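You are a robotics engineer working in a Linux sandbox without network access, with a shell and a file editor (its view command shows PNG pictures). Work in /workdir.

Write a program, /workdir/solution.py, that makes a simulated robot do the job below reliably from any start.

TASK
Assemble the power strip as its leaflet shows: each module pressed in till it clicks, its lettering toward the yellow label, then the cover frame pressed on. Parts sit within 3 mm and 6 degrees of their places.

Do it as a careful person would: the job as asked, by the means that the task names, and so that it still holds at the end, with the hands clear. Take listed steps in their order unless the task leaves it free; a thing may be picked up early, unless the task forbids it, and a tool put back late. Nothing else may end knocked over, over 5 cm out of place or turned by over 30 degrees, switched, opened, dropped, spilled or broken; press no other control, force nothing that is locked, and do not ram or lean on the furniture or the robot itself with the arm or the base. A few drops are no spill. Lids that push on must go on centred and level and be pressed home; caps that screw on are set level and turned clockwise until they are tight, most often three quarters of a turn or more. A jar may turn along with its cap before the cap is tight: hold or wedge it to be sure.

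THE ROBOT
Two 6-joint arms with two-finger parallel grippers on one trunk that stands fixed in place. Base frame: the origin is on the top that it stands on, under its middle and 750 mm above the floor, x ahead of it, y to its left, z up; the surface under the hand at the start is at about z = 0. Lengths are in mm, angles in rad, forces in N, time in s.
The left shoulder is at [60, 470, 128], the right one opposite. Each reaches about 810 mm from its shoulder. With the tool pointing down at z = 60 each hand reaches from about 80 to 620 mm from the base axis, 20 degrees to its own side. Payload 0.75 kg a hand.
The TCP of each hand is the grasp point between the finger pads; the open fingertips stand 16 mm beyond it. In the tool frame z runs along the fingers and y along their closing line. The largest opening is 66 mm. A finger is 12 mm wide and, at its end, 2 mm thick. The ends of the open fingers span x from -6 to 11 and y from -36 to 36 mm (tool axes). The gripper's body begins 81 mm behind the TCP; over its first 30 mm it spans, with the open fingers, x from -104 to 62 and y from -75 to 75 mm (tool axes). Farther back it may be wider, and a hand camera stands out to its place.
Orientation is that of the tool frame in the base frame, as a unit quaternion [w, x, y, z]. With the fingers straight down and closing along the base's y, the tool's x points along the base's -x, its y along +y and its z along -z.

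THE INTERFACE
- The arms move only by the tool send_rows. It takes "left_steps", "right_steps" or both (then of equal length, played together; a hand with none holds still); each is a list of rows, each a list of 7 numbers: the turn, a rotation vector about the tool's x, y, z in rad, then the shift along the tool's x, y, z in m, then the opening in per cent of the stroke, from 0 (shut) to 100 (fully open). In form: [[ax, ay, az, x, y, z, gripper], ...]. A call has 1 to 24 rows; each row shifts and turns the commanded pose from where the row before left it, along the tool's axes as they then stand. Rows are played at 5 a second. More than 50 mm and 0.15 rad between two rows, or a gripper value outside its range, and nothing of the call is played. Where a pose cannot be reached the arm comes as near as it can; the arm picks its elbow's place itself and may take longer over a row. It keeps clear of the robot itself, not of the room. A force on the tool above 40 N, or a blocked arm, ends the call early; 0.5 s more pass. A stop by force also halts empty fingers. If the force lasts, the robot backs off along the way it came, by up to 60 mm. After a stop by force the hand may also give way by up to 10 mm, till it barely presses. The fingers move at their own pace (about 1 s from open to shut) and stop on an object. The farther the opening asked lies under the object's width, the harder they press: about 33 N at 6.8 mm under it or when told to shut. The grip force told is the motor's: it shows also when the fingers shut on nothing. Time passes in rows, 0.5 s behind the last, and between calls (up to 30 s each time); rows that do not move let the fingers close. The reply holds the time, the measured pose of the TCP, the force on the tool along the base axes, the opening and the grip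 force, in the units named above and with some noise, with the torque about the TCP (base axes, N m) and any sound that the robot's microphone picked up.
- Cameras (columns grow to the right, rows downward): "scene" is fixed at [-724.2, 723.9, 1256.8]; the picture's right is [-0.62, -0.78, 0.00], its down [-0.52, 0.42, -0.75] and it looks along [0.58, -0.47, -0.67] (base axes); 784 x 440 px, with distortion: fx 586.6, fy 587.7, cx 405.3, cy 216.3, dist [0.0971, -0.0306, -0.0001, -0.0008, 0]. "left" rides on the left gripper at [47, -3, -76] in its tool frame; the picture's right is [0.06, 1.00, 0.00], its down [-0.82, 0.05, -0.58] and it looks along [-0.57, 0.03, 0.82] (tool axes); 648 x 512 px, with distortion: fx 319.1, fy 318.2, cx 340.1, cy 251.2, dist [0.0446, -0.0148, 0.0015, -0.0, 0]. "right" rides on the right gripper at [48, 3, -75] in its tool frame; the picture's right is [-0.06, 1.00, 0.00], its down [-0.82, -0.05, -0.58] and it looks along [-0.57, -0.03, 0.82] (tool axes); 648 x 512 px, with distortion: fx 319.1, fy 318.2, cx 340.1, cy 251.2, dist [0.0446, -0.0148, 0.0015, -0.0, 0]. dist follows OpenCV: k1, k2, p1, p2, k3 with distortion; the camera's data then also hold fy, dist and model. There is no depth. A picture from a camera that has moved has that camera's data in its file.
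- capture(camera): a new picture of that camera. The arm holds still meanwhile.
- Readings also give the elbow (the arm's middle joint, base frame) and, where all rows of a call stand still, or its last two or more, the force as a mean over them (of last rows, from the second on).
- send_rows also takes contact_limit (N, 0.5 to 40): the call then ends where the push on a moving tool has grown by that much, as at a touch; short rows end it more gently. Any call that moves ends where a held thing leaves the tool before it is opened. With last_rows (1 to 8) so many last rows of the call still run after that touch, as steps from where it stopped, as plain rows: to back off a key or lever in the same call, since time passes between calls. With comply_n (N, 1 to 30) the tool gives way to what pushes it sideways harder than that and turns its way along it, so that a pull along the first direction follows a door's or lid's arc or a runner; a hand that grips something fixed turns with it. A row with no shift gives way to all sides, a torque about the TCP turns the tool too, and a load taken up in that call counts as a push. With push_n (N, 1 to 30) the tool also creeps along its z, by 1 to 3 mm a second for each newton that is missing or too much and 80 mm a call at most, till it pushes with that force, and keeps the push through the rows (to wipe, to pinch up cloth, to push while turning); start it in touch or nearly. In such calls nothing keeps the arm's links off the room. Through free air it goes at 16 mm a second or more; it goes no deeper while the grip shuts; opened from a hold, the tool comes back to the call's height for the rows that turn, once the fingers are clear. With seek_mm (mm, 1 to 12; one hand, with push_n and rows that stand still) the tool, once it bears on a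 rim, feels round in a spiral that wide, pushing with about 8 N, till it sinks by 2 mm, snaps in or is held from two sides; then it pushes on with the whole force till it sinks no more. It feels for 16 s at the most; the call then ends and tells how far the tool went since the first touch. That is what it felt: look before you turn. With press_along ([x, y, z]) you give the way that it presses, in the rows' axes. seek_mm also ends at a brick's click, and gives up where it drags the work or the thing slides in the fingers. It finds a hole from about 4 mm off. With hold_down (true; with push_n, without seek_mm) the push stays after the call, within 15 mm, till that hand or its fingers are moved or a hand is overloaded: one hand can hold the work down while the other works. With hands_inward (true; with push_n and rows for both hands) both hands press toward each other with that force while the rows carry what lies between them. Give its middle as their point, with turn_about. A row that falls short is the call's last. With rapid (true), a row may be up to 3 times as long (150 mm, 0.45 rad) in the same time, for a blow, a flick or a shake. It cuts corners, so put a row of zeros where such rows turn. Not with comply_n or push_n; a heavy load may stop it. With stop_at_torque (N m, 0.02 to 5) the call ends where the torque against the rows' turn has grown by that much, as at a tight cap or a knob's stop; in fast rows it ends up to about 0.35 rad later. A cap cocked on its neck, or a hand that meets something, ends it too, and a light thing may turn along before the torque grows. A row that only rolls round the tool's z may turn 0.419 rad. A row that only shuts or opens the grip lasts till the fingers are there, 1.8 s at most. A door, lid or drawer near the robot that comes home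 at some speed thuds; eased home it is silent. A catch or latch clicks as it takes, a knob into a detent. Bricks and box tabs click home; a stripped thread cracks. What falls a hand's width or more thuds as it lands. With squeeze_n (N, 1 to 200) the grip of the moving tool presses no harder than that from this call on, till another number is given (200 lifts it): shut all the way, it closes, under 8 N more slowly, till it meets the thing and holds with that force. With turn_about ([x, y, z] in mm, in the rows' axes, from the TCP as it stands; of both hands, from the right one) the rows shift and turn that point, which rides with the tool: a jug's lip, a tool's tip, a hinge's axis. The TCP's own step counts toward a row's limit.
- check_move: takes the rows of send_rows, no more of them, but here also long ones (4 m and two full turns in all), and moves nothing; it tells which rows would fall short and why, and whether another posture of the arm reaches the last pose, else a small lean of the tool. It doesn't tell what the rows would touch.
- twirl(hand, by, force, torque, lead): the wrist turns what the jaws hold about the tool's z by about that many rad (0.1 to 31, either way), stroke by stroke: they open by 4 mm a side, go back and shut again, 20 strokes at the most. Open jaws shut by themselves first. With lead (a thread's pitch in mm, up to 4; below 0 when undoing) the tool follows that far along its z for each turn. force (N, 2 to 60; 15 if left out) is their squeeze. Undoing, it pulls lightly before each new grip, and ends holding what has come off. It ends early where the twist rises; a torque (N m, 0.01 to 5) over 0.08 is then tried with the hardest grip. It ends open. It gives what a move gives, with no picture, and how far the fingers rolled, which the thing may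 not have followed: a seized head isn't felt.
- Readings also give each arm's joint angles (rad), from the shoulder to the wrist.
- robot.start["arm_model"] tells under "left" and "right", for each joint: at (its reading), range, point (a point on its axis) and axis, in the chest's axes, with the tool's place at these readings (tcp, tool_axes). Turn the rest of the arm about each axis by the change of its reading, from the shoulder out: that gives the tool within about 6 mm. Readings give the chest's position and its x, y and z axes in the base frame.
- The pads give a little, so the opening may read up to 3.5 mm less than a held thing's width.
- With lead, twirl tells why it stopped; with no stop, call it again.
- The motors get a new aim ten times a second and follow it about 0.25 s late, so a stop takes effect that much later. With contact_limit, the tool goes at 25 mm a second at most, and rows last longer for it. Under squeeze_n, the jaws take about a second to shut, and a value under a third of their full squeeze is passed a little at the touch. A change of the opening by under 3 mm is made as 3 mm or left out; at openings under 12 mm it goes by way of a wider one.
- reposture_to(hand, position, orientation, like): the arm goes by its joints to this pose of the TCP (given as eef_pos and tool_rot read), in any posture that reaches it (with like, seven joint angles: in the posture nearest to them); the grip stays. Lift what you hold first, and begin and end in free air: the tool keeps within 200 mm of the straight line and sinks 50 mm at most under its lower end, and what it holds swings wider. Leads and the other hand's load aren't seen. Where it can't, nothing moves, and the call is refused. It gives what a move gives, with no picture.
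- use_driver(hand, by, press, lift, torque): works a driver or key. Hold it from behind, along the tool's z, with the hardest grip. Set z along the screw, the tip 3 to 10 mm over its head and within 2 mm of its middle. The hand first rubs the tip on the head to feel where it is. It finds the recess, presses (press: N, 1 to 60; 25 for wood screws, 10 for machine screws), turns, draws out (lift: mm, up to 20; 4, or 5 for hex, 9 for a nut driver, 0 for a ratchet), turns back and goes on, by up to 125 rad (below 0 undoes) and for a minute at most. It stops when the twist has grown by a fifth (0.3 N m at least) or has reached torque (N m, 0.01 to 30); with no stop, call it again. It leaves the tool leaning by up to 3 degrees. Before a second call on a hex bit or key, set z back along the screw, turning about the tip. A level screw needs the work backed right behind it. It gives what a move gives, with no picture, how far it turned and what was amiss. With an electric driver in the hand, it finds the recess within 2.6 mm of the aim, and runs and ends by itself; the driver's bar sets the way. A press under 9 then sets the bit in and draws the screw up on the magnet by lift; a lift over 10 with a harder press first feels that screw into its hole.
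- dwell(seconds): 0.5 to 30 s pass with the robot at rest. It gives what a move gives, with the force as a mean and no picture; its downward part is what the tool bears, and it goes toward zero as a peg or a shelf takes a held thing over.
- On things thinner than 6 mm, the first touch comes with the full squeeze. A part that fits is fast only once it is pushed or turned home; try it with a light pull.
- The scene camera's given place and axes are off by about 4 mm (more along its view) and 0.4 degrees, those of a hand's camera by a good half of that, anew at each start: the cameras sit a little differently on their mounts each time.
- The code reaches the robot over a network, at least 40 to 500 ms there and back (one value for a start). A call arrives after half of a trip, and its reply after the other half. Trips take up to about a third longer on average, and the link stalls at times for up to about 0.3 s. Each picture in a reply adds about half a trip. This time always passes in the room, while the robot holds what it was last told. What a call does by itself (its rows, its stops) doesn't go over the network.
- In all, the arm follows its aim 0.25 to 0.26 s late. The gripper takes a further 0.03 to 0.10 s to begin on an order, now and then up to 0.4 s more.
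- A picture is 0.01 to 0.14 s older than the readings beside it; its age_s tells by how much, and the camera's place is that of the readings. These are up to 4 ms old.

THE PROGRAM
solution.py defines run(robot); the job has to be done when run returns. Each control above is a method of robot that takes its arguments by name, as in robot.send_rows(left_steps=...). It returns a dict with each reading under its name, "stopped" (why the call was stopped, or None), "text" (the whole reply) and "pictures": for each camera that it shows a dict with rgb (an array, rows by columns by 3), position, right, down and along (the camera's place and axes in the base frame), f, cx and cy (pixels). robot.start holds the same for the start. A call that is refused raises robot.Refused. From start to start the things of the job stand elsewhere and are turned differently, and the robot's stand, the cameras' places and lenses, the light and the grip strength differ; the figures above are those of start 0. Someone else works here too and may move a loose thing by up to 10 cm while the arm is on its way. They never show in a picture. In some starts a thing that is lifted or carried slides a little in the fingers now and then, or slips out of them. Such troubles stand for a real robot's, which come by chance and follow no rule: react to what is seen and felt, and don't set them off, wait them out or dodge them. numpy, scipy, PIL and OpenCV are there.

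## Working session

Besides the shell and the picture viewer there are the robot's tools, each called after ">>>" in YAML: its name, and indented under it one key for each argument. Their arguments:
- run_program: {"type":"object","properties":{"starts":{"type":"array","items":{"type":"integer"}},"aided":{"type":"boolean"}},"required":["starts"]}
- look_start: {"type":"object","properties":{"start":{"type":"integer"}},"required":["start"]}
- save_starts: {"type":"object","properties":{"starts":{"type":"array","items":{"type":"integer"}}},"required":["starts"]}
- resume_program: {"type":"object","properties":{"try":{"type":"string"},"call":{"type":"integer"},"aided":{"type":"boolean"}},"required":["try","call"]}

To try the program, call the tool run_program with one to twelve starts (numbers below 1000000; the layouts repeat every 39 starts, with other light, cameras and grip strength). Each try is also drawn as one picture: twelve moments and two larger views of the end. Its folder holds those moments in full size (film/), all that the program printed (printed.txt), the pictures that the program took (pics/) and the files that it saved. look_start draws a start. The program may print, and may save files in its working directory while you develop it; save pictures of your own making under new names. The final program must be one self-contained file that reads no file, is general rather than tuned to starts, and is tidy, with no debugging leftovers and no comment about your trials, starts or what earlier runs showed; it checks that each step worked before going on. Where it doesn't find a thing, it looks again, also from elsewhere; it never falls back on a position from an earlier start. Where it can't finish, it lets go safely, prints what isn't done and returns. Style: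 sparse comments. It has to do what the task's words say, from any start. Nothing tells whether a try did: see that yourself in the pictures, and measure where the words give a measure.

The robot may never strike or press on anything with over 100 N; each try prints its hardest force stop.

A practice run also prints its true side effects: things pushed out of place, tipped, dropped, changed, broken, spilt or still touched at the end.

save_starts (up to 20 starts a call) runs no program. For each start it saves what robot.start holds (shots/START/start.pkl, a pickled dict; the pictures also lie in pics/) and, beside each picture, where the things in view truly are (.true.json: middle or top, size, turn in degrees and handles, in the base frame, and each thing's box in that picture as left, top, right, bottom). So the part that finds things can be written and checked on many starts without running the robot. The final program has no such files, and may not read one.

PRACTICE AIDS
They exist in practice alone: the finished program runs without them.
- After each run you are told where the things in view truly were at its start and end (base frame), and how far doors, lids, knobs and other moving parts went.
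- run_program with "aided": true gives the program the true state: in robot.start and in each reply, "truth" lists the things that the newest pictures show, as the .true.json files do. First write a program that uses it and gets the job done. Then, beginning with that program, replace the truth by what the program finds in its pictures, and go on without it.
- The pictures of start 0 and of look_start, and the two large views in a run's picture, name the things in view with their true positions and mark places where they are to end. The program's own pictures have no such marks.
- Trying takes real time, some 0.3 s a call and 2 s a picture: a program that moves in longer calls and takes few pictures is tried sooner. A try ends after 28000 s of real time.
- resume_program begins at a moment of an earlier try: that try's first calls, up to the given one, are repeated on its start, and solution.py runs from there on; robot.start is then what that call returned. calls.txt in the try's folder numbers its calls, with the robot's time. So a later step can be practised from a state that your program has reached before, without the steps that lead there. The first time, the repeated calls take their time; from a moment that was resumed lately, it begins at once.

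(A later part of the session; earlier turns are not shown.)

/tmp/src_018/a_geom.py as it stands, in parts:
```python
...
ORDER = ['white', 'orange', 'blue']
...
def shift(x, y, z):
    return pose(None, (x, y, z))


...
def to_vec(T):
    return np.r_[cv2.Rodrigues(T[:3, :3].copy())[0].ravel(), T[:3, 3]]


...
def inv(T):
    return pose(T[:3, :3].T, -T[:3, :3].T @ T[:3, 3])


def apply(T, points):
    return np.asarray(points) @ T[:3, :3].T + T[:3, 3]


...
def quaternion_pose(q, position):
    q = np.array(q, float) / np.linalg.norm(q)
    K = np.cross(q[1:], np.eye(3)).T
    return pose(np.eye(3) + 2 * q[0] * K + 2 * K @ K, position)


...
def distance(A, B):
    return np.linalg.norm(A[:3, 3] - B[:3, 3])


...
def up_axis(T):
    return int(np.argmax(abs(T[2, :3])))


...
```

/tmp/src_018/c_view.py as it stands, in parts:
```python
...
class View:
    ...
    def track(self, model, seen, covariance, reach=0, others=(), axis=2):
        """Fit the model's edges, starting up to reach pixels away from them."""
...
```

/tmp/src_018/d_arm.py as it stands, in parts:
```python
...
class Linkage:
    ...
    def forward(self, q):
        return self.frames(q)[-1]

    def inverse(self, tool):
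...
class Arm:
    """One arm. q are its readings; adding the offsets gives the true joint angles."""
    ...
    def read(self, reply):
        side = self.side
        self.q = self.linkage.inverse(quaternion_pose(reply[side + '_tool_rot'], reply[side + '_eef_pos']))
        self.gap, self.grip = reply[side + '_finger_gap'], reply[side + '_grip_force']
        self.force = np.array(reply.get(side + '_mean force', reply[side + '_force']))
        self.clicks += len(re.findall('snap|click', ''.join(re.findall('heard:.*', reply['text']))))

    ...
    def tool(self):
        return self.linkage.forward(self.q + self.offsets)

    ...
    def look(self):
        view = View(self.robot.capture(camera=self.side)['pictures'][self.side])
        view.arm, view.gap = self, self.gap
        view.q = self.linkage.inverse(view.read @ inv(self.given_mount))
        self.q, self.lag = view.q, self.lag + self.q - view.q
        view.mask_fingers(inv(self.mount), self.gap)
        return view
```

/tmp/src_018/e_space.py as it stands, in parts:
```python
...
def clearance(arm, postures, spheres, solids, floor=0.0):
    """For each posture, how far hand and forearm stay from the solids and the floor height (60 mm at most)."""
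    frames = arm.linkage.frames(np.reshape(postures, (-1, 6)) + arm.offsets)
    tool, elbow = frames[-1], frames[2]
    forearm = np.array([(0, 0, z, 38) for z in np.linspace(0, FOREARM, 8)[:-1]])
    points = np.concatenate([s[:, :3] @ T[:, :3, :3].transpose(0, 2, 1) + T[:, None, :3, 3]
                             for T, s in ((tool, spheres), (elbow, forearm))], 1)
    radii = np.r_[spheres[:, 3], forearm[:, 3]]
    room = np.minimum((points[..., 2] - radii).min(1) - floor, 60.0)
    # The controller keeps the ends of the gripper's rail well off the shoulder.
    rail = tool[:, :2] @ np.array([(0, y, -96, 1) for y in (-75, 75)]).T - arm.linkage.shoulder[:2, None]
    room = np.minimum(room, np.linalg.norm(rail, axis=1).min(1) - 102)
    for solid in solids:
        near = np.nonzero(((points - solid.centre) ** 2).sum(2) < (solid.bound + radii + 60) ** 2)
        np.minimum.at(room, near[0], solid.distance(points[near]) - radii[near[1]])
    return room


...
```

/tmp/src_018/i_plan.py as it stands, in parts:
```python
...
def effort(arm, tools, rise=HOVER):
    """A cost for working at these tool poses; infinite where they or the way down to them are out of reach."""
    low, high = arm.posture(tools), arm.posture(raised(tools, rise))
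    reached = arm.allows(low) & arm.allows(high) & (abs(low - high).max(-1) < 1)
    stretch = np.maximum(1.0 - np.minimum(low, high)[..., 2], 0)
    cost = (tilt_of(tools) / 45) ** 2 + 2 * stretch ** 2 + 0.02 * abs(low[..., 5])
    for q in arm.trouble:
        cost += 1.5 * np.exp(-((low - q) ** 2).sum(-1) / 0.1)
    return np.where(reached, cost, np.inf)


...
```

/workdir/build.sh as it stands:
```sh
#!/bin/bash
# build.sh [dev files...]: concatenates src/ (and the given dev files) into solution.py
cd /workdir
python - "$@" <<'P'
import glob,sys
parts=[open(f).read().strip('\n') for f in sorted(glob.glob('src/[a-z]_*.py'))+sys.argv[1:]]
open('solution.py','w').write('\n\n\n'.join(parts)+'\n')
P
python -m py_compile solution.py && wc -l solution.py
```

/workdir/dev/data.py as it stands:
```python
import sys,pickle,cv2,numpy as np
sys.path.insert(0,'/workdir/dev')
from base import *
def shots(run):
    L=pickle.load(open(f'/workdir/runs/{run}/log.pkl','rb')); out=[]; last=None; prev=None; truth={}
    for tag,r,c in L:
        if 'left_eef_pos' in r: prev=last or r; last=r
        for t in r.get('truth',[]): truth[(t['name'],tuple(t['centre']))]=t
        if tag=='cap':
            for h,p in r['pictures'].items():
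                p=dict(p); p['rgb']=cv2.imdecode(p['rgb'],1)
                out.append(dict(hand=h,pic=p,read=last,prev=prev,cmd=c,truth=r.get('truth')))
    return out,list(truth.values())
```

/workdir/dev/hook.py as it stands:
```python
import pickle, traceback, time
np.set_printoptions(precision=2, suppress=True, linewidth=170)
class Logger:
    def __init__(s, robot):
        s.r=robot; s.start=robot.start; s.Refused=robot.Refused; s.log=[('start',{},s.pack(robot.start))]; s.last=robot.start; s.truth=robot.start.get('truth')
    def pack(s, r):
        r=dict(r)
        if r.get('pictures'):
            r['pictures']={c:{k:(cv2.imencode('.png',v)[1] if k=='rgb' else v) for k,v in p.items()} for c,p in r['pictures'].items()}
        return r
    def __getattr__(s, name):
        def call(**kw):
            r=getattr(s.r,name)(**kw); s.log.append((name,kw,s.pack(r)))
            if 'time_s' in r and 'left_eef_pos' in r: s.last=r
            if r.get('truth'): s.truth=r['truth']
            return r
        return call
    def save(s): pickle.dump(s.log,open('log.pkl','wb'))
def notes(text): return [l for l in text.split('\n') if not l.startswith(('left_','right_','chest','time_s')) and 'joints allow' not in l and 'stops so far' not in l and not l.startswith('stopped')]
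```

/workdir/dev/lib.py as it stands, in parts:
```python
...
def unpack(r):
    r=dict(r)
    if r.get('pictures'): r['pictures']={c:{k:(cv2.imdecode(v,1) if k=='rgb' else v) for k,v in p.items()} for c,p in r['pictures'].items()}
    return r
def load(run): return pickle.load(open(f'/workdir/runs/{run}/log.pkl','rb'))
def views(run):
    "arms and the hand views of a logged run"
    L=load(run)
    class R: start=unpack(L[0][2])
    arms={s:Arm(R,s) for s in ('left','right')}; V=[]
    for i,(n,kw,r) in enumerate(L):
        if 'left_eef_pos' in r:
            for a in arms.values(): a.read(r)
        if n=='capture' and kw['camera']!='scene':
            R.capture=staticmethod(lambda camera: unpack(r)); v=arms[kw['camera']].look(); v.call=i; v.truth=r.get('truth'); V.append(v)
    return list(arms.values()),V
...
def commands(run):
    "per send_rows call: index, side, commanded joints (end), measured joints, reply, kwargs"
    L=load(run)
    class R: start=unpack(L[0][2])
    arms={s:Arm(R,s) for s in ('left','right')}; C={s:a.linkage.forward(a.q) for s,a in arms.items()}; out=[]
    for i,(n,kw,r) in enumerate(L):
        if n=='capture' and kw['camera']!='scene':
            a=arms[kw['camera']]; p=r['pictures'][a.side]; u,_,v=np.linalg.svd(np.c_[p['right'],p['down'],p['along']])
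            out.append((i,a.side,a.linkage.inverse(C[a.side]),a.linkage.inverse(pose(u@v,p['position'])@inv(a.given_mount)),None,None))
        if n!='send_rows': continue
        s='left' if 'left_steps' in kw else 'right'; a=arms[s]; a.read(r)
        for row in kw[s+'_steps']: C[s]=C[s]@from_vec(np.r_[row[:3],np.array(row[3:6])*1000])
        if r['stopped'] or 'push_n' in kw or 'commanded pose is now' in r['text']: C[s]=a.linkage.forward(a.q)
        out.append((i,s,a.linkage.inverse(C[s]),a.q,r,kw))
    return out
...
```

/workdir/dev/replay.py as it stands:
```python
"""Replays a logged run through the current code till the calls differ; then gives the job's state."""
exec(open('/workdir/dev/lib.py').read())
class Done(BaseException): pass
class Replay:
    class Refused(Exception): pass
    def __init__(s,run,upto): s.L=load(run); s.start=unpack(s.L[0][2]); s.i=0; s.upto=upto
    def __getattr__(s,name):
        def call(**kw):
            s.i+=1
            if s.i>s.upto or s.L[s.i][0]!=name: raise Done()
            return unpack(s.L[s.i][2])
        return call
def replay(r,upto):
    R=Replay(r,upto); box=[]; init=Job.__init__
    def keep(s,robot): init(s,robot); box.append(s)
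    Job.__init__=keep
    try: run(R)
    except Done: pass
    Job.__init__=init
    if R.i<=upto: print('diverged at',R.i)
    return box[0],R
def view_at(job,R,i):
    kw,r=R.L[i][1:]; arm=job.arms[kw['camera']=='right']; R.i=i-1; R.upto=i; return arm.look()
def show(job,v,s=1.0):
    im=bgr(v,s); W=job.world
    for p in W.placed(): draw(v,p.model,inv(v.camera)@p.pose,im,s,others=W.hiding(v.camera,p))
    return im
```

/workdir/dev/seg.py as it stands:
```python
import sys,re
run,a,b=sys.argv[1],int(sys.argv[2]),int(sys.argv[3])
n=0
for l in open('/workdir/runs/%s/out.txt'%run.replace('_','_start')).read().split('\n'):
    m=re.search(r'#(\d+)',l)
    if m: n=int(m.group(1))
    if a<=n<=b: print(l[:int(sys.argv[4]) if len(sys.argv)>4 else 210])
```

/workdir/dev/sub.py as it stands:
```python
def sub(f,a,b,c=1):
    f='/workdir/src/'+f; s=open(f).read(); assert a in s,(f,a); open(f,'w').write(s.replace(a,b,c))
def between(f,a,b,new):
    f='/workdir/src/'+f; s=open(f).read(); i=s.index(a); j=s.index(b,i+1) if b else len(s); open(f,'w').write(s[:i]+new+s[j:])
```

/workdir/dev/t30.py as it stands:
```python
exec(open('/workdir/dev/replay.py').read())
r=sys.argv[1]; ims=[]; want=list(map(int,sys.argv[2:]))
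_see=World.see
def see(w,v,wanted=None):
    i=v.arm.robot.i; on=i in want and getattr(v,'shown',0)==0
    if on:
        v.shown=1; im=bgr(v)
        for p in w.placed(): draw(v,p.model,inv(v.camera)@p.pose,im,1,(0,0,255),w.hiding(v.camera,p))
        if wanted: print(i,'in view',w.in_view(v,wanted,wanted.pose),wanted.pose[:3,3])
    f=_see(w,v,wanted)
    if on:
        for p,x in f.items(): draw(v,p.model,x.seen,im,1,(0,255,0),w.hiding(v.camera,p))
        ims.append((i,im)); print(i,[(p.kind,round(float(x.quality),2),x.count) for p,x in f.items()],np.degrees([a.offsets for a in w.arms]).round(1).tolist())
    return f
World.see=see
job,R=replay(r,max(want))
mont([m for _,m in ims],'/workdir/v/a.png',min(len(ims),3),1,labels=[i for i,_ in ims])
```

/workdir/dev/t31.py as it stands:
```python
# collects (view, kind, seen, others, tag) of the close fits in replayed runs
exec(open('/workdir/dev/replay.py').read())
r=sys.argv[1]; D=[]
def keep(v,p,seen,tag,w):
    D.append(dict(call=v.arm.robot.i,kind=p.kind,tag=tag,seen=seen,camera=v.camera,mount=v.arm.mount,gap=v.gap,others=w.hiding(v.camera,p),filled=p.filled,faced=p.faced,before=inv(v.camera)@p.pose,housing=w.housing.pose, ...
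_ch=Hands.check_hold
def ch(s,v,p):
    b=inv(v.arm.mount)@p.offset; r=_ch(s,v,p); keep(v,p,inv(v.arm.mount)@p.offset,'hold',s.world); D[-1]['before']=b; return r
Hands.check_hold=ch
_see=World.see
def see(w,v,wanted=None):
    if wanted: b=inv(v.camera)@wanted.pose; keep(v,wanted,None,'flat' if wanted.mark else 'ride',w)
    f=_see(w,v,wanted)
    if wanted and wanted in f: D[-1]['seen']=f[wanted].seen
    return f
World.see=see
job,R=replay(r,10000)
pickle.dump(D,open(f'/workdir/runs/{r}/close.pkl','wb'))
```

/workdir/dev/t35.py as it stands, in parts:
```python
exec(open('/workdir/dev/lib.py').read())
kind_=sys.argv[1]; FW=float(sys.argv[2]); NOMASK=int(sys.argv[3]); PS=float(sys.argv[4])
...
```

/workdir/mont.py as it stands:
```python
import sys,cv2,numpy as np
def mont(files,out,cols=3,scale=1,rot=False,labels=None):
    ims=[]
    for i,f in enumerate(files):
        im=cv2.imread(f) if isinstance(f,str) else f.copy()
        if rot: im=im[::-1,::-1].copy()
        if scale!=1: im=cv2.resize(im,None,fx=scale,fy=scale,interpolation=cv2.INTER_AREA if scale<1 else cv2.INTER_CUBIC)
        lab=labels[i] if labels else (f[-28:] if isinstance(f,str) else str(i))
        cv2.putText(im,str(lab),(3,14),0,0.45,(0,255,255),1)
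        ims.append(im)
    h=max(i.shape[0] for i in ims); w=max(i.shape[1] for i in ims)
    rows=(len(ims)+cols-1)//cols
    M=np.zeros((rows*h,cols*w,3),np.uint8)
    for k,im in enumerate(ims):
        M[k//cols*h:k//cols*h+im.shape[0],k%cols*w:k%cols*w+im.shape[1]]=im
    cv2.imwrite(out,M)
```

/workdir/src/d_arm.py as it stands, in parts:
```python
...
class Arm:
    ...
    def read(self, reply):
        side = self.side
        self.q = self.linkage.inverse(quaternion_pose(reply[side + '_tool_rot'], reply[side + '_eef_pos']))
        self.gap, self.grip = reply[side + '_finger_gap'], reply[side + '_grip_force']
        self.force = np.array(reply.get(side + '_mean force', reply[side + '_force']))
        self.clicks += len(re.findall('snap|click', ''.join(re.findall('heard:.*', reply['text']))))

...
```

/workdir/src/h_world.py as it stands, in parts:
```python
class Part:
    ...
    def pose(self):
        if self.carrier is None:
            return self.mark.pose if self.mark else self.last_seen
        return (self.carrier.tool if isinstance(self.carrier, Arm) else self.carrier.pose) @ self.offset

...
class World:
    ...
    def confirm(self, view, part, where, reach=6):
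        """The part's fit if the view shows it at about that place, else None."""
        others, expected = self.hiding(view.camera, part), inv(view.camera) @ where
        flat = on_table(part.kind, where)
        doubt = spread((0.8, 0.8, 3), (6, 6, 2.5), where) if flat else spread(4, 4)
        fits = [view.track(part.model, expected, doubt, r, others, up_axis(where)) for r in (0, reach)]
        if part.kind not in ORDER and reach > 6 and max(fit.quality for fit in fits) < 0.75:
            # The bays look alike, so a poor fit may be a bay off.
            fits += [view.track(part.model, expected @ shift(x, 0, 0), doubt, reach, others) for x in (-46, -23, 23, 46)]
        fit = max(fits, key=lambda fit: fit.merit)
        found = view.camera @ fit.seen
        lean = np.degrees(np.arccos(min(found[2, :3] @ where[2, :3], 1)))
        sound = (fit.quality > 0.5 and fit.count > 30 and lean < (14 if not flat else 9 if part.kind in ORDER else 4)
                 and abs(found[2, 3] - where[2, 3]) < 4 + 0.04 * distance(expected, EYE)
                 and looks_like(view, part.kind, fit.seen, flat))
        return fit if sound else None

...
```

```bash
cd /workdir && cat > dev/t37.py <<'E'
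exec(open('/workdir/dev/lib.py').read())
for r in sorted(glob.glob('/workdir/runs/018_start*'))+sorted(glob.glob('/workdir/runs/016_start*')):
    r=r.split('/')[-1]; L=load(r)
    class R: start=unpack(L[0][2])
    for side in ('left','right'):
        a=Arm(R,side); T=quaternion_pose(R.start[side+'_tool_rot'],R.start[side+'_eef_pos'])
        d=[]; last=None
        for n,kw,rep in L[1:]:
            if n=='send_rows': last=quaternion_pose(rep[side+'_tool_rot'],rep[side+'_eef_pos'])
            elif n=='capture' and kw['camera']==side:
                p=rep['pictures'][side]; u,_,v=np.linalg.svd(np.c_[p['right'],p['down'],p['along']])
                d.append(to_vec(inv(last)@pose(u@v,p['position'])@inv(a.given_mount)))
        d=np.array(d)*[1000,1000,1000,1,1,1]
        print(r,side[0],'ik gap %.1f'%distance(a.linkage.forward(a.q),T),'q2 %.2f'%a.q[2],'bias',d.mean(0).round(1),'sd',d.std(0).round(1))
print([k for k in L[[n for n,_,_ in L].index('capture')][2]])
E
python dev/t37.py
```

```text
018_start1 l ik gap 0.0 q2 0.88 bias [ 1.7  0.4  1.3 -1.6  0.  -0.3] sd [1.2 1.1 1.  0.8 0.7 0.4]
018_start1 r ik gap 0.0 q2 1.29 bias [ 1.2  0.4 -0.6  0.   0.2  0.2] sd [1.  1.3 0.7 0.2 0.2 0.2]
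018_start10 l ik gap 0.0 q2 1.09 bias [-0.8 -0.  -1.3  0.4  1.1  0. ] sd [1.1 0.9 0.9 0.8 0.8 0.4]
018_start10 r ik gap 0.0 q2 1.42 bias [ 0.1  0.  -1.3  0.1 -0.1  0.5] sd [0.9 1.3 0.8 0.2 0.1 0.2]
018_start11 l ik gap 0.0 q2 0.77 bias [ 1.  -0.4  0.5 -1.1 -0.6 -0.1] sd [0.6 0.9 0.8 0.9 1.  0.5]
018_start11 r ik gap 0.0 q2 1.53 bias [-1.8 -1.4 -0.9  0.1 -0.1  0.2] sd [1.  0.8 0.7 0.2 0.2 0.2]
018_start12 l ik gap 0.0 q2 1.73 bias [ 0.1 -0.2 -0.6 -1.3  0.5 -0.2] sd [0.8 1.  0.8 1.  0.7 0.2]
018_start12 r ik gap 0.0 q2 1.40 bias [-0.8 -1.4 -0.5  0.3 -0.1  0.2] sd [1.  1.1 0.9 0.2 0.2 0.1]
018_start14 l ik gap 0.0 q2 1.31 bias [-0.2  0.3  0.  -0.9  0.6  0.2] sd [0.9 1.  0.8 0.7 0.6 0.3]
018_start14 r ik gap 0.0 q2 1.20 bias [-0.7 -0.8 -1.3  0.4 -0.1  0.1] sd [1.1 0.8 0.9 0.2 0.3 0.2]
018_start3 l ik gap 0.0 q2 1.40 bias [-0.3  0.3  1.3  0.3 -1.1  0. ] sd [0.9 0.9 0.9 0.6 1.  0.3]
018_start3 r ik gap 0.0 q2 0.47 bias [ 0.7  0.2 -0.3  0.   0.   0. ] sd [1.  0.8 0.6 0.2 0.2 0.2]
018_start8 l ik gap 0.0 q2 1.25 bias [ 1.2  0.2 -1.   1.6  0.6 -0.3] sd [1.  1.3 0.8 1.2 1.1 0.5]
018_start8 r ik gap 0.0 q2 0.96 bias [ 1.5 -0.1  0.5  0.1 -0.1  0.1] sd [1.4 1.2 0.9 0.3 0.2 0.2]
018_start9 l ik gap 0.0 q2 1.43 bias [ 1.3  0.3 -0.1 -0.9 -0.5 -0. ] sd [0.9 1.2 1.  0.7 1.  0.3]
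018_start9 r ik gap 0.0 q2 1.01 bias [-0.3 -0.  -0.5  0.3  0.   0.1] sd [0.8 0.8 0.7 0.3 0.2 0.2]
016_start0 l ik gap 0.0 q2 0.26 bias [ 2.   0.   0.7  0.1  1.2 -0.2] sd [1.1 1.1 1.1 0.9 0.9 0.3]
016_start0 r ik gap 0.0 q2 1.52 bias [-0.2  0.4  0.4 -0.1 -0.7 -0.3] sd [1.3 1.2 1.1 0.4 0.3 0.2]
016_start1 l ik gap 0.0 q2 0.88 bias [ 1.2 -0.   1.3 -1.2  0.1 -0.2] sd [0.8 1.2 0.6 0.9 0.9 0.3]
016_start1 r ik gap 0.0 q2 1.29 bias [ 1.7  1.4 -0.5  0.1  0.4  0.2] sd [1.  1.1 0.8 0.2 0.2 0.2]
016_start3 l ik gap 0.0 q2 1.40 bias [-0.3  0.4  1.3  0.2 -1.2  0. ] sd [0.9 0.8 0.8 0.7 0.9 0.3]
016_start3 r ik gap 0.0 q2 0.47 bias [ 0.3  0.2 -0.5  0.   0.1 -0. ] sd [0.9 1.1 0.8 0.2 0.2 0.2]
016_start5 l ik gap 0.0 q2 1.41 bias [-0.3 -0.5 -0.2 -1.6 -0.4  0.1] sd [1.  1.1 0.8 1.  1.3 0.4]
016_start5 r ik gap 0.0 q2 0.85 bias [-1.2 -1.1  0.7  0.3  0.2 -0.3] sd [1.  1.3 0.8 0.2 0.2 0.1]
016_start6 l ik gap 0.0 q2 1.41 bias [-0.8  1.  -1.1 -0.9 -1.3  0. ] sd [1.  1.2 0.9 0.8 1.2 0.2]
016_start6 r ik gap 0.0 q2 0.46 bias [ 2.3 -2.5 -1.5  0.2 -0.  -0.1] sd [1.4 1.  0.8 0.2 0.2 0.2]
016_start7 l ik gap 0.0 q2 1.71 bias [ 1.  -0.3 -0.4  1.5  0.  -0.1] sd [0.8 1.1 0.8 0.9 1.1 0.6]
016_start7 r ik gap 0.0 q2 0.27 bias [ 1.8  0.8  0.1  0.  -0.3  0.2] sd [1.2 1.  0.9 0.4 0.2 0.2]
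['stopped', 'text', 'taken', 'truth', 'pictures']
```

```bash
cd /workdir && cat > dev/t38.py <<'E'
exec(open('/workdir/dev/lib.py').read())
for r in sorted(glob.glob('/workdir/runs/018_start*'))[:6]:
    r=r.split('/')[-1]; L=load(r)
    class R: start=unpack(L[0][2])
    for side in ('left','right'):
        a=Arm(R,side); T0=quaternion_pose(R.start[side+'_tool_rot'],R.start[side+'_eef_pos']); C0=View(R.start['pictures'][side]).read
        P=[]; last=None
        for n,kw,rep in L[1:]:
            if n=='send_rows': last=quaternion_pose(rep[side+'_tool_rot'],rep[side+'_eef_pos']); J=rep[side+'_joint angles']
            elif n=='capture' and kw['camera']==side:
                p=rep['pictures'][side]; u,_,v=np.linalg.svd(np.c_[p['right'],p['down'],p['along']])
                P.append((last,pose(u@v,p['position']),J))
        A=np.vstack([np.c_[T[:3,:3],np.eye(3)] for T,C,J in P]); y=np.concatenate([C[:3,3]-T[:3,3] for T,C,J in P])
        x=np.linalg.lstsq(A,y,rcond=None)[0]
        print(r,side[0],'m',x[:3].round(1),'b',x[3:].round(1),'res %.2f'%(A@x-y).std(),'start res',(C0[:3,3]-T0[:3,3]-T0[:3,:3]@x[:3]-x[3:]).round(1),'given',a.given_mount[:3,3].round(1), R.start['chest position'])
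print(R.start['text'][:1500])
E
python dev/t38.py
```

```text
018_start1 l m [ 47.   -2.8 -75.8] b [-1.2 -0.7 -0.4] res 0.17 start res [-0.1 -0.3 -0.2] given [ 48.2  -3.8 -75.2] [-0.0, 0.2, 127.9]
018_start1 r m [ 47.    2.8 -75.7] b [ 0.2 -0.1  0.4] res 0.17 start res [-0.2 -0.2  0.2] given [ 47.    2.5 -76.3] [-0.0, 0.2, 127.9]
018_start10 l m [ 47.1  -2.8 -75.6] b [ 0.3 -1.1 -0.2] res 0.15 start res [ 0.1  0.2 -0.1] given [ 46.7  -3.7 -75.3] [-0.1, 0.1, 127.8]
018_start10 r m [ 47.    2.8 -75.5] b [0.1 0.1 0.5] res 0.16 start res [0.1 0.  0.4] given [ 46.8   3.  -76.5] [-0.1, 0.1, 127.8]
018_start11 l m [ 47.   -2.8 -75.6] b [-1.6  0.2 -0.3] res 0.13 start res [-0.1 -0.2 -0.1] given [ 48.7  -2.8 -75.3] [-0.1, -0.2, 127.9]
018_start11 r m [ 47.    2.8 -75.6] b [ 0.1 -0.2  0.5] res 0.18 start res [0.1 0.4 0.3] given [ 46.7   3.  -76.5] [-0.1, -0.2, 127.9]
018_start12 l m [ 47.   -2.8 -75.7] b [-0.6 -1.5 -0.4] res 0.15 start res [-0.   0.2 -0.1] given [ 47.7  -4.1 -75.1] [0.0, 0.0, 128.0]
018_start12 r m [ 47.    2.8 -75.7] b [0.2 0.1 0.5] res 0.15 start res [0.2 0.1 0.2] given [ 46.6   3.  -76.5] [0.0, 0.0, 128.0]
018_start14 l m [ 47.   -2.8 -75.7] b [-0.5 -1.1 -0.3] res 0.17 start res [ 0.1 -0.1  0.2] given [ 47.4  -4.1 -75.6] [-0.0, 0.1, 128.0]
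018_start14 r m [ 47.    2.8 -75.6] b [0.1 0.1 0.5] res 0.17 start res [0.3 0.1 0.1] given [ 46.6   3.  -76.2] [-0.0, 0.1, 128.0]
018_start3 l m [ 47.   -2.8 -75.7] b [-0.   1.1 -0.3] res 0.16 start res [0.2 0.  0. ] given [ 46.8  -1.7 -75.5] [-0.0, -0.0, 128.1]
018_start3 r m [ 47.    2.8 -75.8] b [-0.1 -0.1  0.2] res 0.16 start res [ 0.1  0.1 -0. ] given [ 47.1   2.8 -76. ] [-0.0, -0.0, 128.1]
time_s: 0.0
left_eef_pos: [318.4, 270.8, 303.7]
left_tool_rot: [-0.005, 0.002, 1.0, 0.004]
left_force: [0.2, 0.2, 0.6]
left_wrist_torque: [0.0, 0.02, 0.03]
left_finger_gap: 66.0
left_grip_force: 0.0
left_joint angles: [0.656, -0.073, 0.0, 1.401, 0.0, 1.826, 0.653]
left_elbow: [89.9, 446.9, 432.0]
right_eef_pos: [288.8, 0.9, 215.8]
right_tool_rot: [-0.004, -0.002, 1.0, -0.008]
right_force: [0.4, -0.4, -0.4]
right_wrist_torque: [0.0, 0.0, 0.04]
right_finger_gap: 66.0
right_grip_force: 0.2
right_joint angles: [1.119, 0.742, 0.0, 0.464, 0.002, 1.953, 1.114]
right_elbow: [168.1, -248.0, 309.1]
chest position: [-0.0, -0.0, 128.1]
chest axes: [[1.0, -0.0002, 0.0], [0.0002, 1.0, 0.0], [0.0, 0.0, 1.0]]
```

```bash
cd /workdir && cat > dev/t39.py <<'E'
exec(open('/workdir/dev/lib.py').read())
PTS={'rail+':(0,75,-96),'rail-':(0,-75,-96),'brk':(-104,0,-128),'cam':(62,0,-85),'wrist':(0,0,-200),'tcp':(0,0,0)}
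for r in sorted(glob.glob('/workdir/runs/01[5-9]_start*')+glob.glob('/workdir/runs/02*_start*')):
    r=r.split('/')[-1]
    try: L=load(r)
    except Exception: continue
    class R: start=unpack(L[0][2])
    for i,(n,kw,rep) in enumerate(L):
        if n=='send_rows' and 'out of reach' in rep['text']:
            side='left' if 'left_steps' in kw else 'right'; a=Arm(R,side); a.read(rep); T=a.linkage.forward(a.q)
            why=re.findall(r'\(row \d+: ([^;]*);',rep['text'])[0][:40]
            o=[]
            for k,p in PTS.items():
                d=apply(T,p)-a.linkage.shoulder*[1,1,0]; o.append('%s %.0f/%.0f'%(k,np.hypot(*d[:2]),d[2]))
            print(r[:3],r[9:],i,side[0],why[-12:],a.q.round(2),'gap %.0f'%a.gap,' '.join(o))
E
python dev/t39.py
```

```text
016 1 35 l robot's body [-1.03 -0.42  2.64  0.03  0.94 -0.94] gap 60 rail+ 120/143 rail- 234/139 brk 248/174 cam 141/130 wrist 172/245 tcp 168/45
016 1 36 l robot's body [-1.03 -0.42  2.64  0.03  0.94 -0.94] gap 60 rail+ 119/143 rail- 234/139 brk 248/174 cam 141/130 wrist 172/245 tcp 168/45
016 3 421 l robot's body [-1.05 -0.38  2.71 -0.69  0.7  -1.7 ] gap 60 rail+ 149/135 rail- 244/124 brk 128/111 cam 237/148 wrist 161/222 tcp 219/45
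016 3 422 l robot's body [-1.04 -0.38  2.71 -0.69  0.7  -1.7 ] gap 60 rail+ 149/135 rail- 244/124 brk 128/111 cam 237/148 wrist 161/222 tcp 219/44
018 1 90 l robot's body [-1.04 -0.42  2.63  0.03  0.96 -0.96] gap 60 rail+ 118/146 rail- 233/141 brk 247/176 cam 140/132 wrist 172/247 tcp 167/47
018 1 250 r robot's body [ 0.55 -0.48  2.76  0.87  0.42  1.87] gap 41 rail+ 238/146 rail- 185/144 brk 112/107 cam 252/174 wrist 142/227 tcp 255/69
018 1 253 r robot's body [ 0.53 -0.49  2.76  0.86  0.42  1.87] gap 41 rail+ 237/147 rail- 185/146 brk 112/108 cam 251/175 wrist 142/228 tcp 255/70
018 1 256 r robot's body [ 0.54 -0.5   2.75  0.81  0.43  1.95] gap 41 rail+ 235/148 rail- 185/148 brk 108/110 cam 251/177 wrist 141/231 tcp 253/71
018 1 266 r robot's body [ 0.54 -0.5   2.76  0.88  0.43  1.84] gap 41 rail+ 237/148 rail- 182/145 brk 112/107 cam 250/176 wrist 140/228 tcp 254/71
```

```bash
cd /workdir && OMP_NUM_THREADS=1 python dev/t30.py 018_start14 78 81 85 88 92 95
```

```text
78 in view False [173.06 -44.75  15.  ]
78 [('housing', 0.75, 102)] [[1.2, 0.6, -0.6, -1.1, 0.2, 0.2], [-0.1, -0.3, -0.0, 0.4, -1.2, -1.4]]
81 in view True [173.47 -45.15  15.  ]
81 [('housing', 0.74, 113)] [[1.2, 0.6, -0.6, -1.1, 0.2, 0.2], [-0.1, -0.3, -0.0, 0.4, -1.2, -1.4]]
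85 in view False [158.65  -2.3   15.  ]
85 [('housing', 0.94, 108)] [[1.2, 0.6, -0.6, -1.1, 0.1, 0.2], [-0.1, -0.3, -0.0, 0.4, -1.2, -1.4]]
88 in view False [159.24  -5.27  15.  ]
88 [('housing', 0.76, 227)] [[1.2, 0.6, -0.6, -1.2, 0.2, 0.2], [-0.1, -0.3, -0.0, 0.4, -1.2, -1.4]]
92 in view False [174.51 -48.61  15.  ]
92 [('housing', 0.93, 106), ('cover', 0.85, 177)] [[1.2, 0.6, -0.6, -1.2, 0.1, 0.2], [-0.1, -0.3, 0.0, 0.4, -1.2, -1.4]]
95 in view True [174.41 -48.15  15.  ]
95 [('housing', 0.89, 145)] [[1.2, 0.6, -0.5, -1.2, 0.2, 0.2], [-0.1, -0.3, -0.0, 0.4, -1.2, -1.4]]
```

View /workdir/v/a.png

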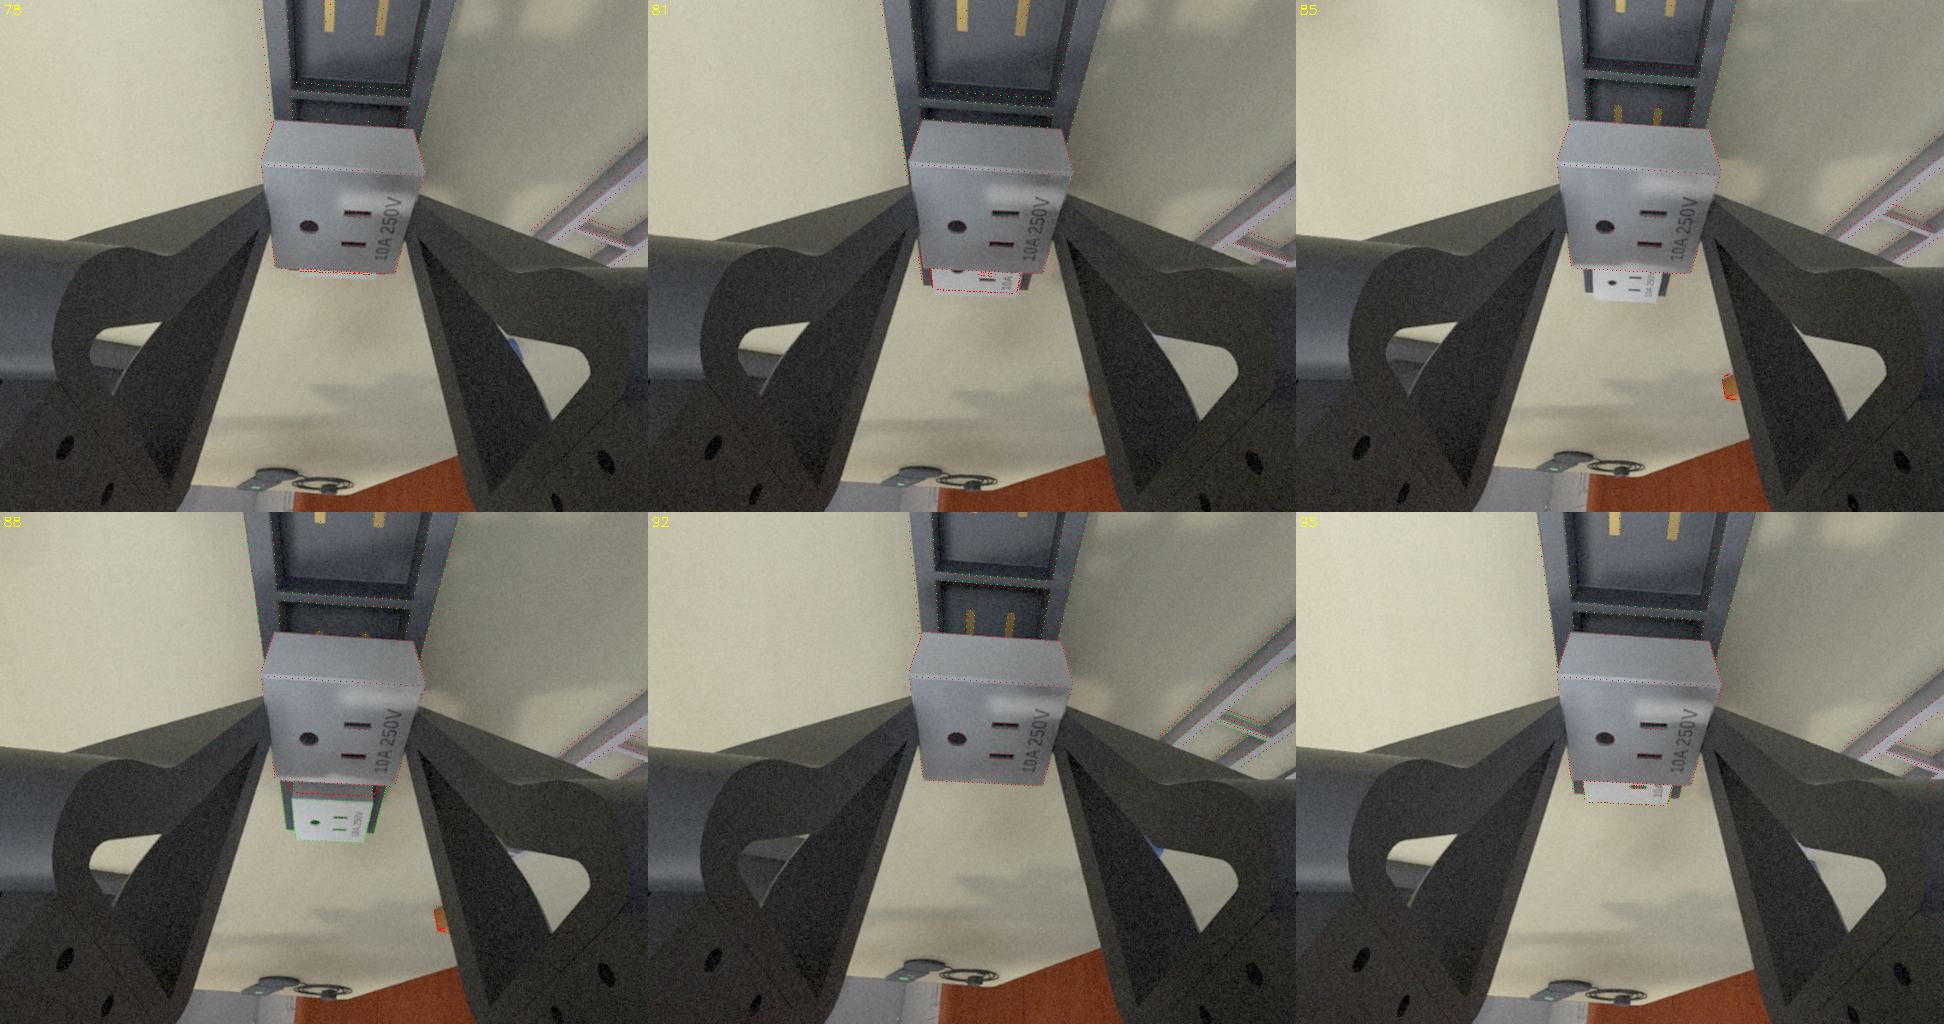

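```bash
cd /workdir && python dev/seg.py 018_10 120 156 170; echo; python dev/seg.py 018_12 72 104 170; echo; python dev/seg.py 018_12 268 300 170
```

```text
   #120 hold True [-0.2  0.2  0.1 -0.1 -0.1 -0. ] gap 40.7 rel [-0.4  0.5  0.1 43.9 -0.1 24.5] ('wh', 150, 1, 39, 81, 0)
   #120 see h0.71
   #122 lodged True [0.  0.  0.  0.  0.  8.5]
   #125 see h0.77 c0.78 w0.95 b0.86
   #125 lodged True [-0.3  0.3  0.1  0.2 -0.3 10.5]
   bear 14 F [ 1. -1. 12.] z 64.5
   bear 18 F [ 1. -2. 17.] z 63.7
   bear 22 F [-1.  7. 16.] z 63.4
   bear 26 F [ 2. -8. 27.] z 62.8
   bear 29 F [-1.  6. 26.] z 62.7
   bear 32 F [ 1. -4. 33.] z 62.6
   bear 34 F [ 1. -4. 34.] z 62.4
   bear 36 F [-0.  4. 33.] z 62.3
   #140 l stopped in row 3 (left hand): the force on the tool passed its limit at 40 N (the readings [] F [ 0.8  -4.21 38.18] z 62.8
   bear 38 F [ 1. -4. 38.] z 62.8
#141 PRESSED False
   #144 see h0.78 c0.76 w0.72 o0.80 b0.85
   #144 lodged True [ 1.7 -2.1  0.2  0.1 -1.4  4.5]
   bear 14 F [-1. -1. 12.] z 63.9
   bear 18 F [-1.  6. 14.] z 63.9
   bear 22 F [-1.  3. 22.] z 63.8
   #154 l None ['heard: snap'] F [-0.64 -1.64 20.61] z 58.0
   bear 26 F [-1. -2. 21.] z 58.0
#155 PRESSED True
#155 PICK orange right [ 484. -233.   13.] tilt 0.0 faced True

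   #74 see h0.85 c0.78 w0.94 o0.77 w0.71 b0.86
   #74 lodged True [ 0.3  0.6 -0.   0.1  0.  10.2]
   bear 14 F [ 2. -2. 12.] z 64.2
   bear 18 F [ 3. -4. 18.] z 63.9
   bear 22 F [ 1. -1. 20.] z 63.7
   bear 26 F [-2.  7. 20.] z 63.6
   bear 29 F [-1.  4. 26.] z 63.2
   bear 32 F [-1.  2. 30.] z 62.9
   bear 34 F [-1.  3. 33.] z 62.7
   bear 36 F [-1.  3. 35.] z 62.4
   bear 38 F [-0. -0. 38.] z 62.2
   bear 42 F [-2.  4. 39.] z 62.1
   #91 l stopped in row 2 (left hand): the force on the tool passed its limit at 42 N (the readings [] F [-0.5  1.7 -0.5] z 62.5
   bear 46 F [-0.  2. -0.] z 62.5
#92 PRESSED False
   #95 see h0.89 c0.74 w0.72 b0.83
   #95 lodged True [-2.  -0.1  0.4 -0.6  1.6  3.4]
   bear 14 F [-1.  1. 12.] z 63.3
   bear 18 F [ 2. -5. 18.] z 63.3
   bear 22 F [ 1. -2. 21.] z 63.4
   bear 26 F [-1.  2. 23.] z 63.4
   bear 29 F [-2.  4. 24.] z 63.1

   #268 lodged True [0.  0.  0.  0.  0.  8.5]
   #271 see h0.81 c0.79 b0.79
   #271 lodged True [ 0.7 -2.6  0.  -0.3  1.1  7.7]
   bear 14 F [ 2.  2. 13.] z 66.1
   bear 18 F [-1. -1. 11.] z 63.6
   bear 22 F [ 0. -1. 16.] z 62.0
   bear 26 F [ 2.  2. 23.] z 61.8
   bear 29 F [ 3.  3. 28.] z 61.7
   bear 32 F [ 1.  1. 30.] z 61.5
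   bear 34 F [-2. -2. 32.] z 61.3
   bear 36 F [ 4.  5. 37.] z 61.1
   bear 38 F [ 1.  0. 37.] z 60.9
   #286 r stopped in row 3 (right hand): the force on the tool passed its limit at 40 N (the reading [] F [-0.4   0.56 40.82] z 61.8
   bear 42 F [-0.  1. 41.] z 61.8
#287 PRESSED False
   #290 see h0.83 c0.73 b0.66
   #290 lodged True [-4.6 -2.9 -1.2  1.7 -0.1  8. ]
   bear 14 F [-2. -3. 12.] z 63.8
   bear 18 F [ 1.  3. 12.] z 59.8
   #299 r None ['heard: snap'] F [-1.08 -1.04 16.67] z 58.3
   bear 22 F [-1. -1. 17.] z 58.3
#300 PRESSED True
#300 PICK blue right [ 456. -292.   10.] tilt 0.0 faced True
```

```bash
cd /workdir && python dev/seg.py 018_9 178 345 150 | grep -v "bear\|'heard"
```

```text
   #180 see h0.69 c0.78 b0.70
   #184 see h0.73 b0.71
#184 INSPECTED blue False
#184 PICK blue right [ 104. -334.   10.] tilt 45.0 faced True
   #188 see b0.93
   #190 see b0.88
   #196 hold True [-0.1  0.5  0.1  1.   0.4  1. ] gap 40.7 rel [  17.   -87.7   16.5  298.  -106.7   48.2] ('bl', 100, -329, 62, -112, 89)
#196 PUT blue [ 290. -200.   13.] tilt 45.0
   #200 hold True [-0.1  0.4 -0.1 -0.3  0.1 -0.1] gap 40.7 rel [  0.1   0.1 -66.5 195.5  92.9  37.7] ('bl', 287, -207, 51, -151, 1)
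   #210 see h0.79 c0.78 b0.78
   #213 see h0.72 b0.66
   #216 see h0.65 c0.79 b0.90 b0.73
#216 INSPECTED blue False
#216 PICK blue right [ 292. -199.   13.] tilt 0.0 faced True
   #220 see b0.87
   #222 see b0.88
   #228 hold True [-0.1  0.6  0.  -0.1  0.   0.4] gap 40.7 rel [  0.3   1.  -66.7 190.7  92.1  48.5] ('bl', 286, -202, 63, -151, 0)
#228 INSERT blue 4 tilt 1.0
   #230 hold True [-0.1 -0.  -0.2  0.2 -0.1  0.4] gap 40.7 rel [ 0.3 -0.6  0.1 80.   2.5 60.6] ('bl', 186, -101, 75, -84, 1)
   #230 see h0.81 c0.79
   #233 hold True [0.  0.2 0.  0.1 0.  0.2] gap 40.7 rel [ 0.3  0.3 -0.1 80.4 -0.2 38.5] ('bl', 183, -101, 53, -84, 1)
   #233 see h0.80
   #237 hold True [-0.   0.3  0.  -0.  -0.   0. ] gap 40.7 rel [ 0.2  0.2 -0.1 79.4  0.1 23.3] ('bl', 183, -100, 38, -84, 1)
   #237 see h0.77
   #239 lodged True [0.  0.  0.  0.  0.  8.5]
   #242 see h0.81 c0.77 b0.82 b0.76
   #242 lodged True [ 1.3 -2.3 -0.1 -0.4  0.4  7.3]
   #258 r stopped in row 3 (right hand): the force on the tool passed its limit at 41 N (the reading [] F [-0.5  -2.43 40.86] z 62.2
#259 PRESSED False
   #262 see h0.84 c0.76 b0.70
   #262 lodged True [-5.1 -1.9 -1.2  2.2 -1.   9.1]
#271 PRESSED True
   #274 see h0.66 c0.79 b0.81
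   #277 see b0.68
   #282 see h0.64 c0.77 b0.81
#282 INSPECTED blue False
#282 PICK blue left [54. 82. 10.] tilt 12.0 faced False
   #286 see c0.83 b0.76
   #288 see b0.74
   #294 hold True [ 0.1  0.   0.1  0.2 -0.1 -0.1] gap 40.7 rel [  46.    81.2  -45.8 -119.5 -106.8   43.8] ('bl', 56, 85, 59, -78, 90)
#294 PUT blue [150. 220.  10.] tilt 12.0
   #297 hold True [-0.   0.1  0.  -0.1  0.   0. ] gap 40.7 rel [  28.7   86.   -28.5 -241.    -1.1   42.3] ('bl', 149, 217, 58, 66, 89)
   #306 see b0.86
#306 INSPECTED blue True
#306 PICK blue right [151. 222.  10.] tilt 52.0 faced True
   #310 see b0.89
   #312 see b0.89
   #318 hold True [-0.2 -0.4  0.4  0.7  1.1  1.7] gap 40.7 rel [ 106.5  -36.   106.5 -242.6    1.    37.9] ('bl', 151, 219, 52, 122, 90)
#318 INSERT blue 5 tilt 38.0
   #321 hold True [ 0.1  0.1 -0.  -0.1  0.   0.3] gap 40.7 rel [  0.1   1.4  -0.  105.6  -2.2  68.8] ('bl', 184, -128, 83, -84, 2)
   #321 see h0.79
   #324 hold True [ 0.1 -0.2 -0.1  0.   0.   0. ] gap 40.7 rel [  0.    0.4   0.3 102.5   0.1  39.8] ('bl', 186, -125, 54, -84, 1)
   #324 see h0.78
   #328 hold True [ 0.2  0.4  0.2 -0.   0.1 -0.1] gap 40.7 rel [  0.3   0.4   0.2 103.4   0.7  23.9] ('bl', 187, -125, 38, -84, 0)
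   #328 see h0.67
   #330 lodged True [0.  0.  0.  0.  0.  8.5]
   #333 see h0.79 b0.91
   #333 lodged True [-0.8 -0.4 -0.  -0.   0.8  8.8]
#343 PRESSED True
#343 PICK cover left [267. 125.   6.] tilt 0.0 faced True
```

```bash
cd /workdir && cat > /tmp/e5.py <<'E'
exec(open('/workdir/dev/sub.py').read())
sub('d_arm.py','''        view.arm, view.gap = self, self.gap
        view.q = self.linkage.inverse(view.read @ inv(self.given_mount))
        self.q, self.lag = view.q, self.lag + self.q - view.q
''','''        view.arm, view.q, view.gap = self, self.q, self.gap
''')
sub('e_space.py','''    # The controller keeps the ends of the gripper's rail well off the shoulder.
    rail = tool[:, :2] @ np.array([(0, y, -96, 1) for y in (-75, 75)]).T - arm.linkage.shoulder[:2, None]
    room = np.minimum(room, np.linalg.norm(rail, axis=1).min(1) - 102)
''','''    # The controller keeps the gripper's rail and bracket well off the shoulder.
    ends = tool[:, :2] @ np.array([(0, -75, -96, 1), (0, 75, -96, 1), (-115, 0, -128, 1)]).T
    room = np.minimum(room, np.linalg.norm(ends - arm.linkage.shoulder[:2, None], axis=1).min(1) - 114)
''')
sub('i_plan.py','''    for q in arm.trouble:
        cost += 1.5 * np.exp(-((low - q) ** 2).sum(-1) / 0.1)
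''','''    for q in arm.trouble:
        difference = (tools - arm.linkage.forward(q + arm.offsets))[..., :3, :]
        cost += 2.5 * np.exp(-(difference ** 2).sum(-2) @ [2.5, 2.5, 2.5, 80 ** -2])
''')
between('h_world.py','''        fits = [view.track(part.model, expected, doubt, r, others, up_axis(where)) for r in (0, reach)]''','''        found = view.camera @ fit.seen''','''
        def best(shifts, reaches):
            return max((view.track(part.model, expected @ shift(x, 0, 0), doubt, r, others, up_axis(where))
                        for x in shifts for r in reaches), key=lambda fit: fit.merit)

        fit = best([0], (0, reach))
        if part.kind not in ORDER and reach > 6:
            # The walls and the bays look alike, so a fit may be a wall or a bay off.
            fit = max(fit, best((-6, -3, 3, 6), [0]), key=lambda fit: fit.merit)
            if fit.quality < 0.75 and best((-46, -23, 23, 46), [reach]).quality > fit.quality + 0.15:
                return None
''')
E
python /tmp/e5.py && OMP_NUM_THREADS=1 python dev/t30.py 018_start14 78 81
```

```text
78 in view False [172.8  -44.16  15.  ]
78 [('housing', 0.9, 127)] [[1.2, 0.5, -0.4, -1.2, 0.1, 0.0], [-0.0, -0.3, -0.1, 0.4, -1.2, -1.5]]
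81 in view True [172.8  -44.97  15.  ]
81 [('housing', 0.87, 164)] [[1.2, 0.4, -0.3, -1.3, 0.1, 0.1], [-0.0, -0.3, -0.0, 0.4, -1.2, -1.5]]
```

```bash
cd /workdir && ./build.sh dev/hook.py dev/trace.py && cp -r src /tmp/src_019
```

```text
1951 solution.py
```

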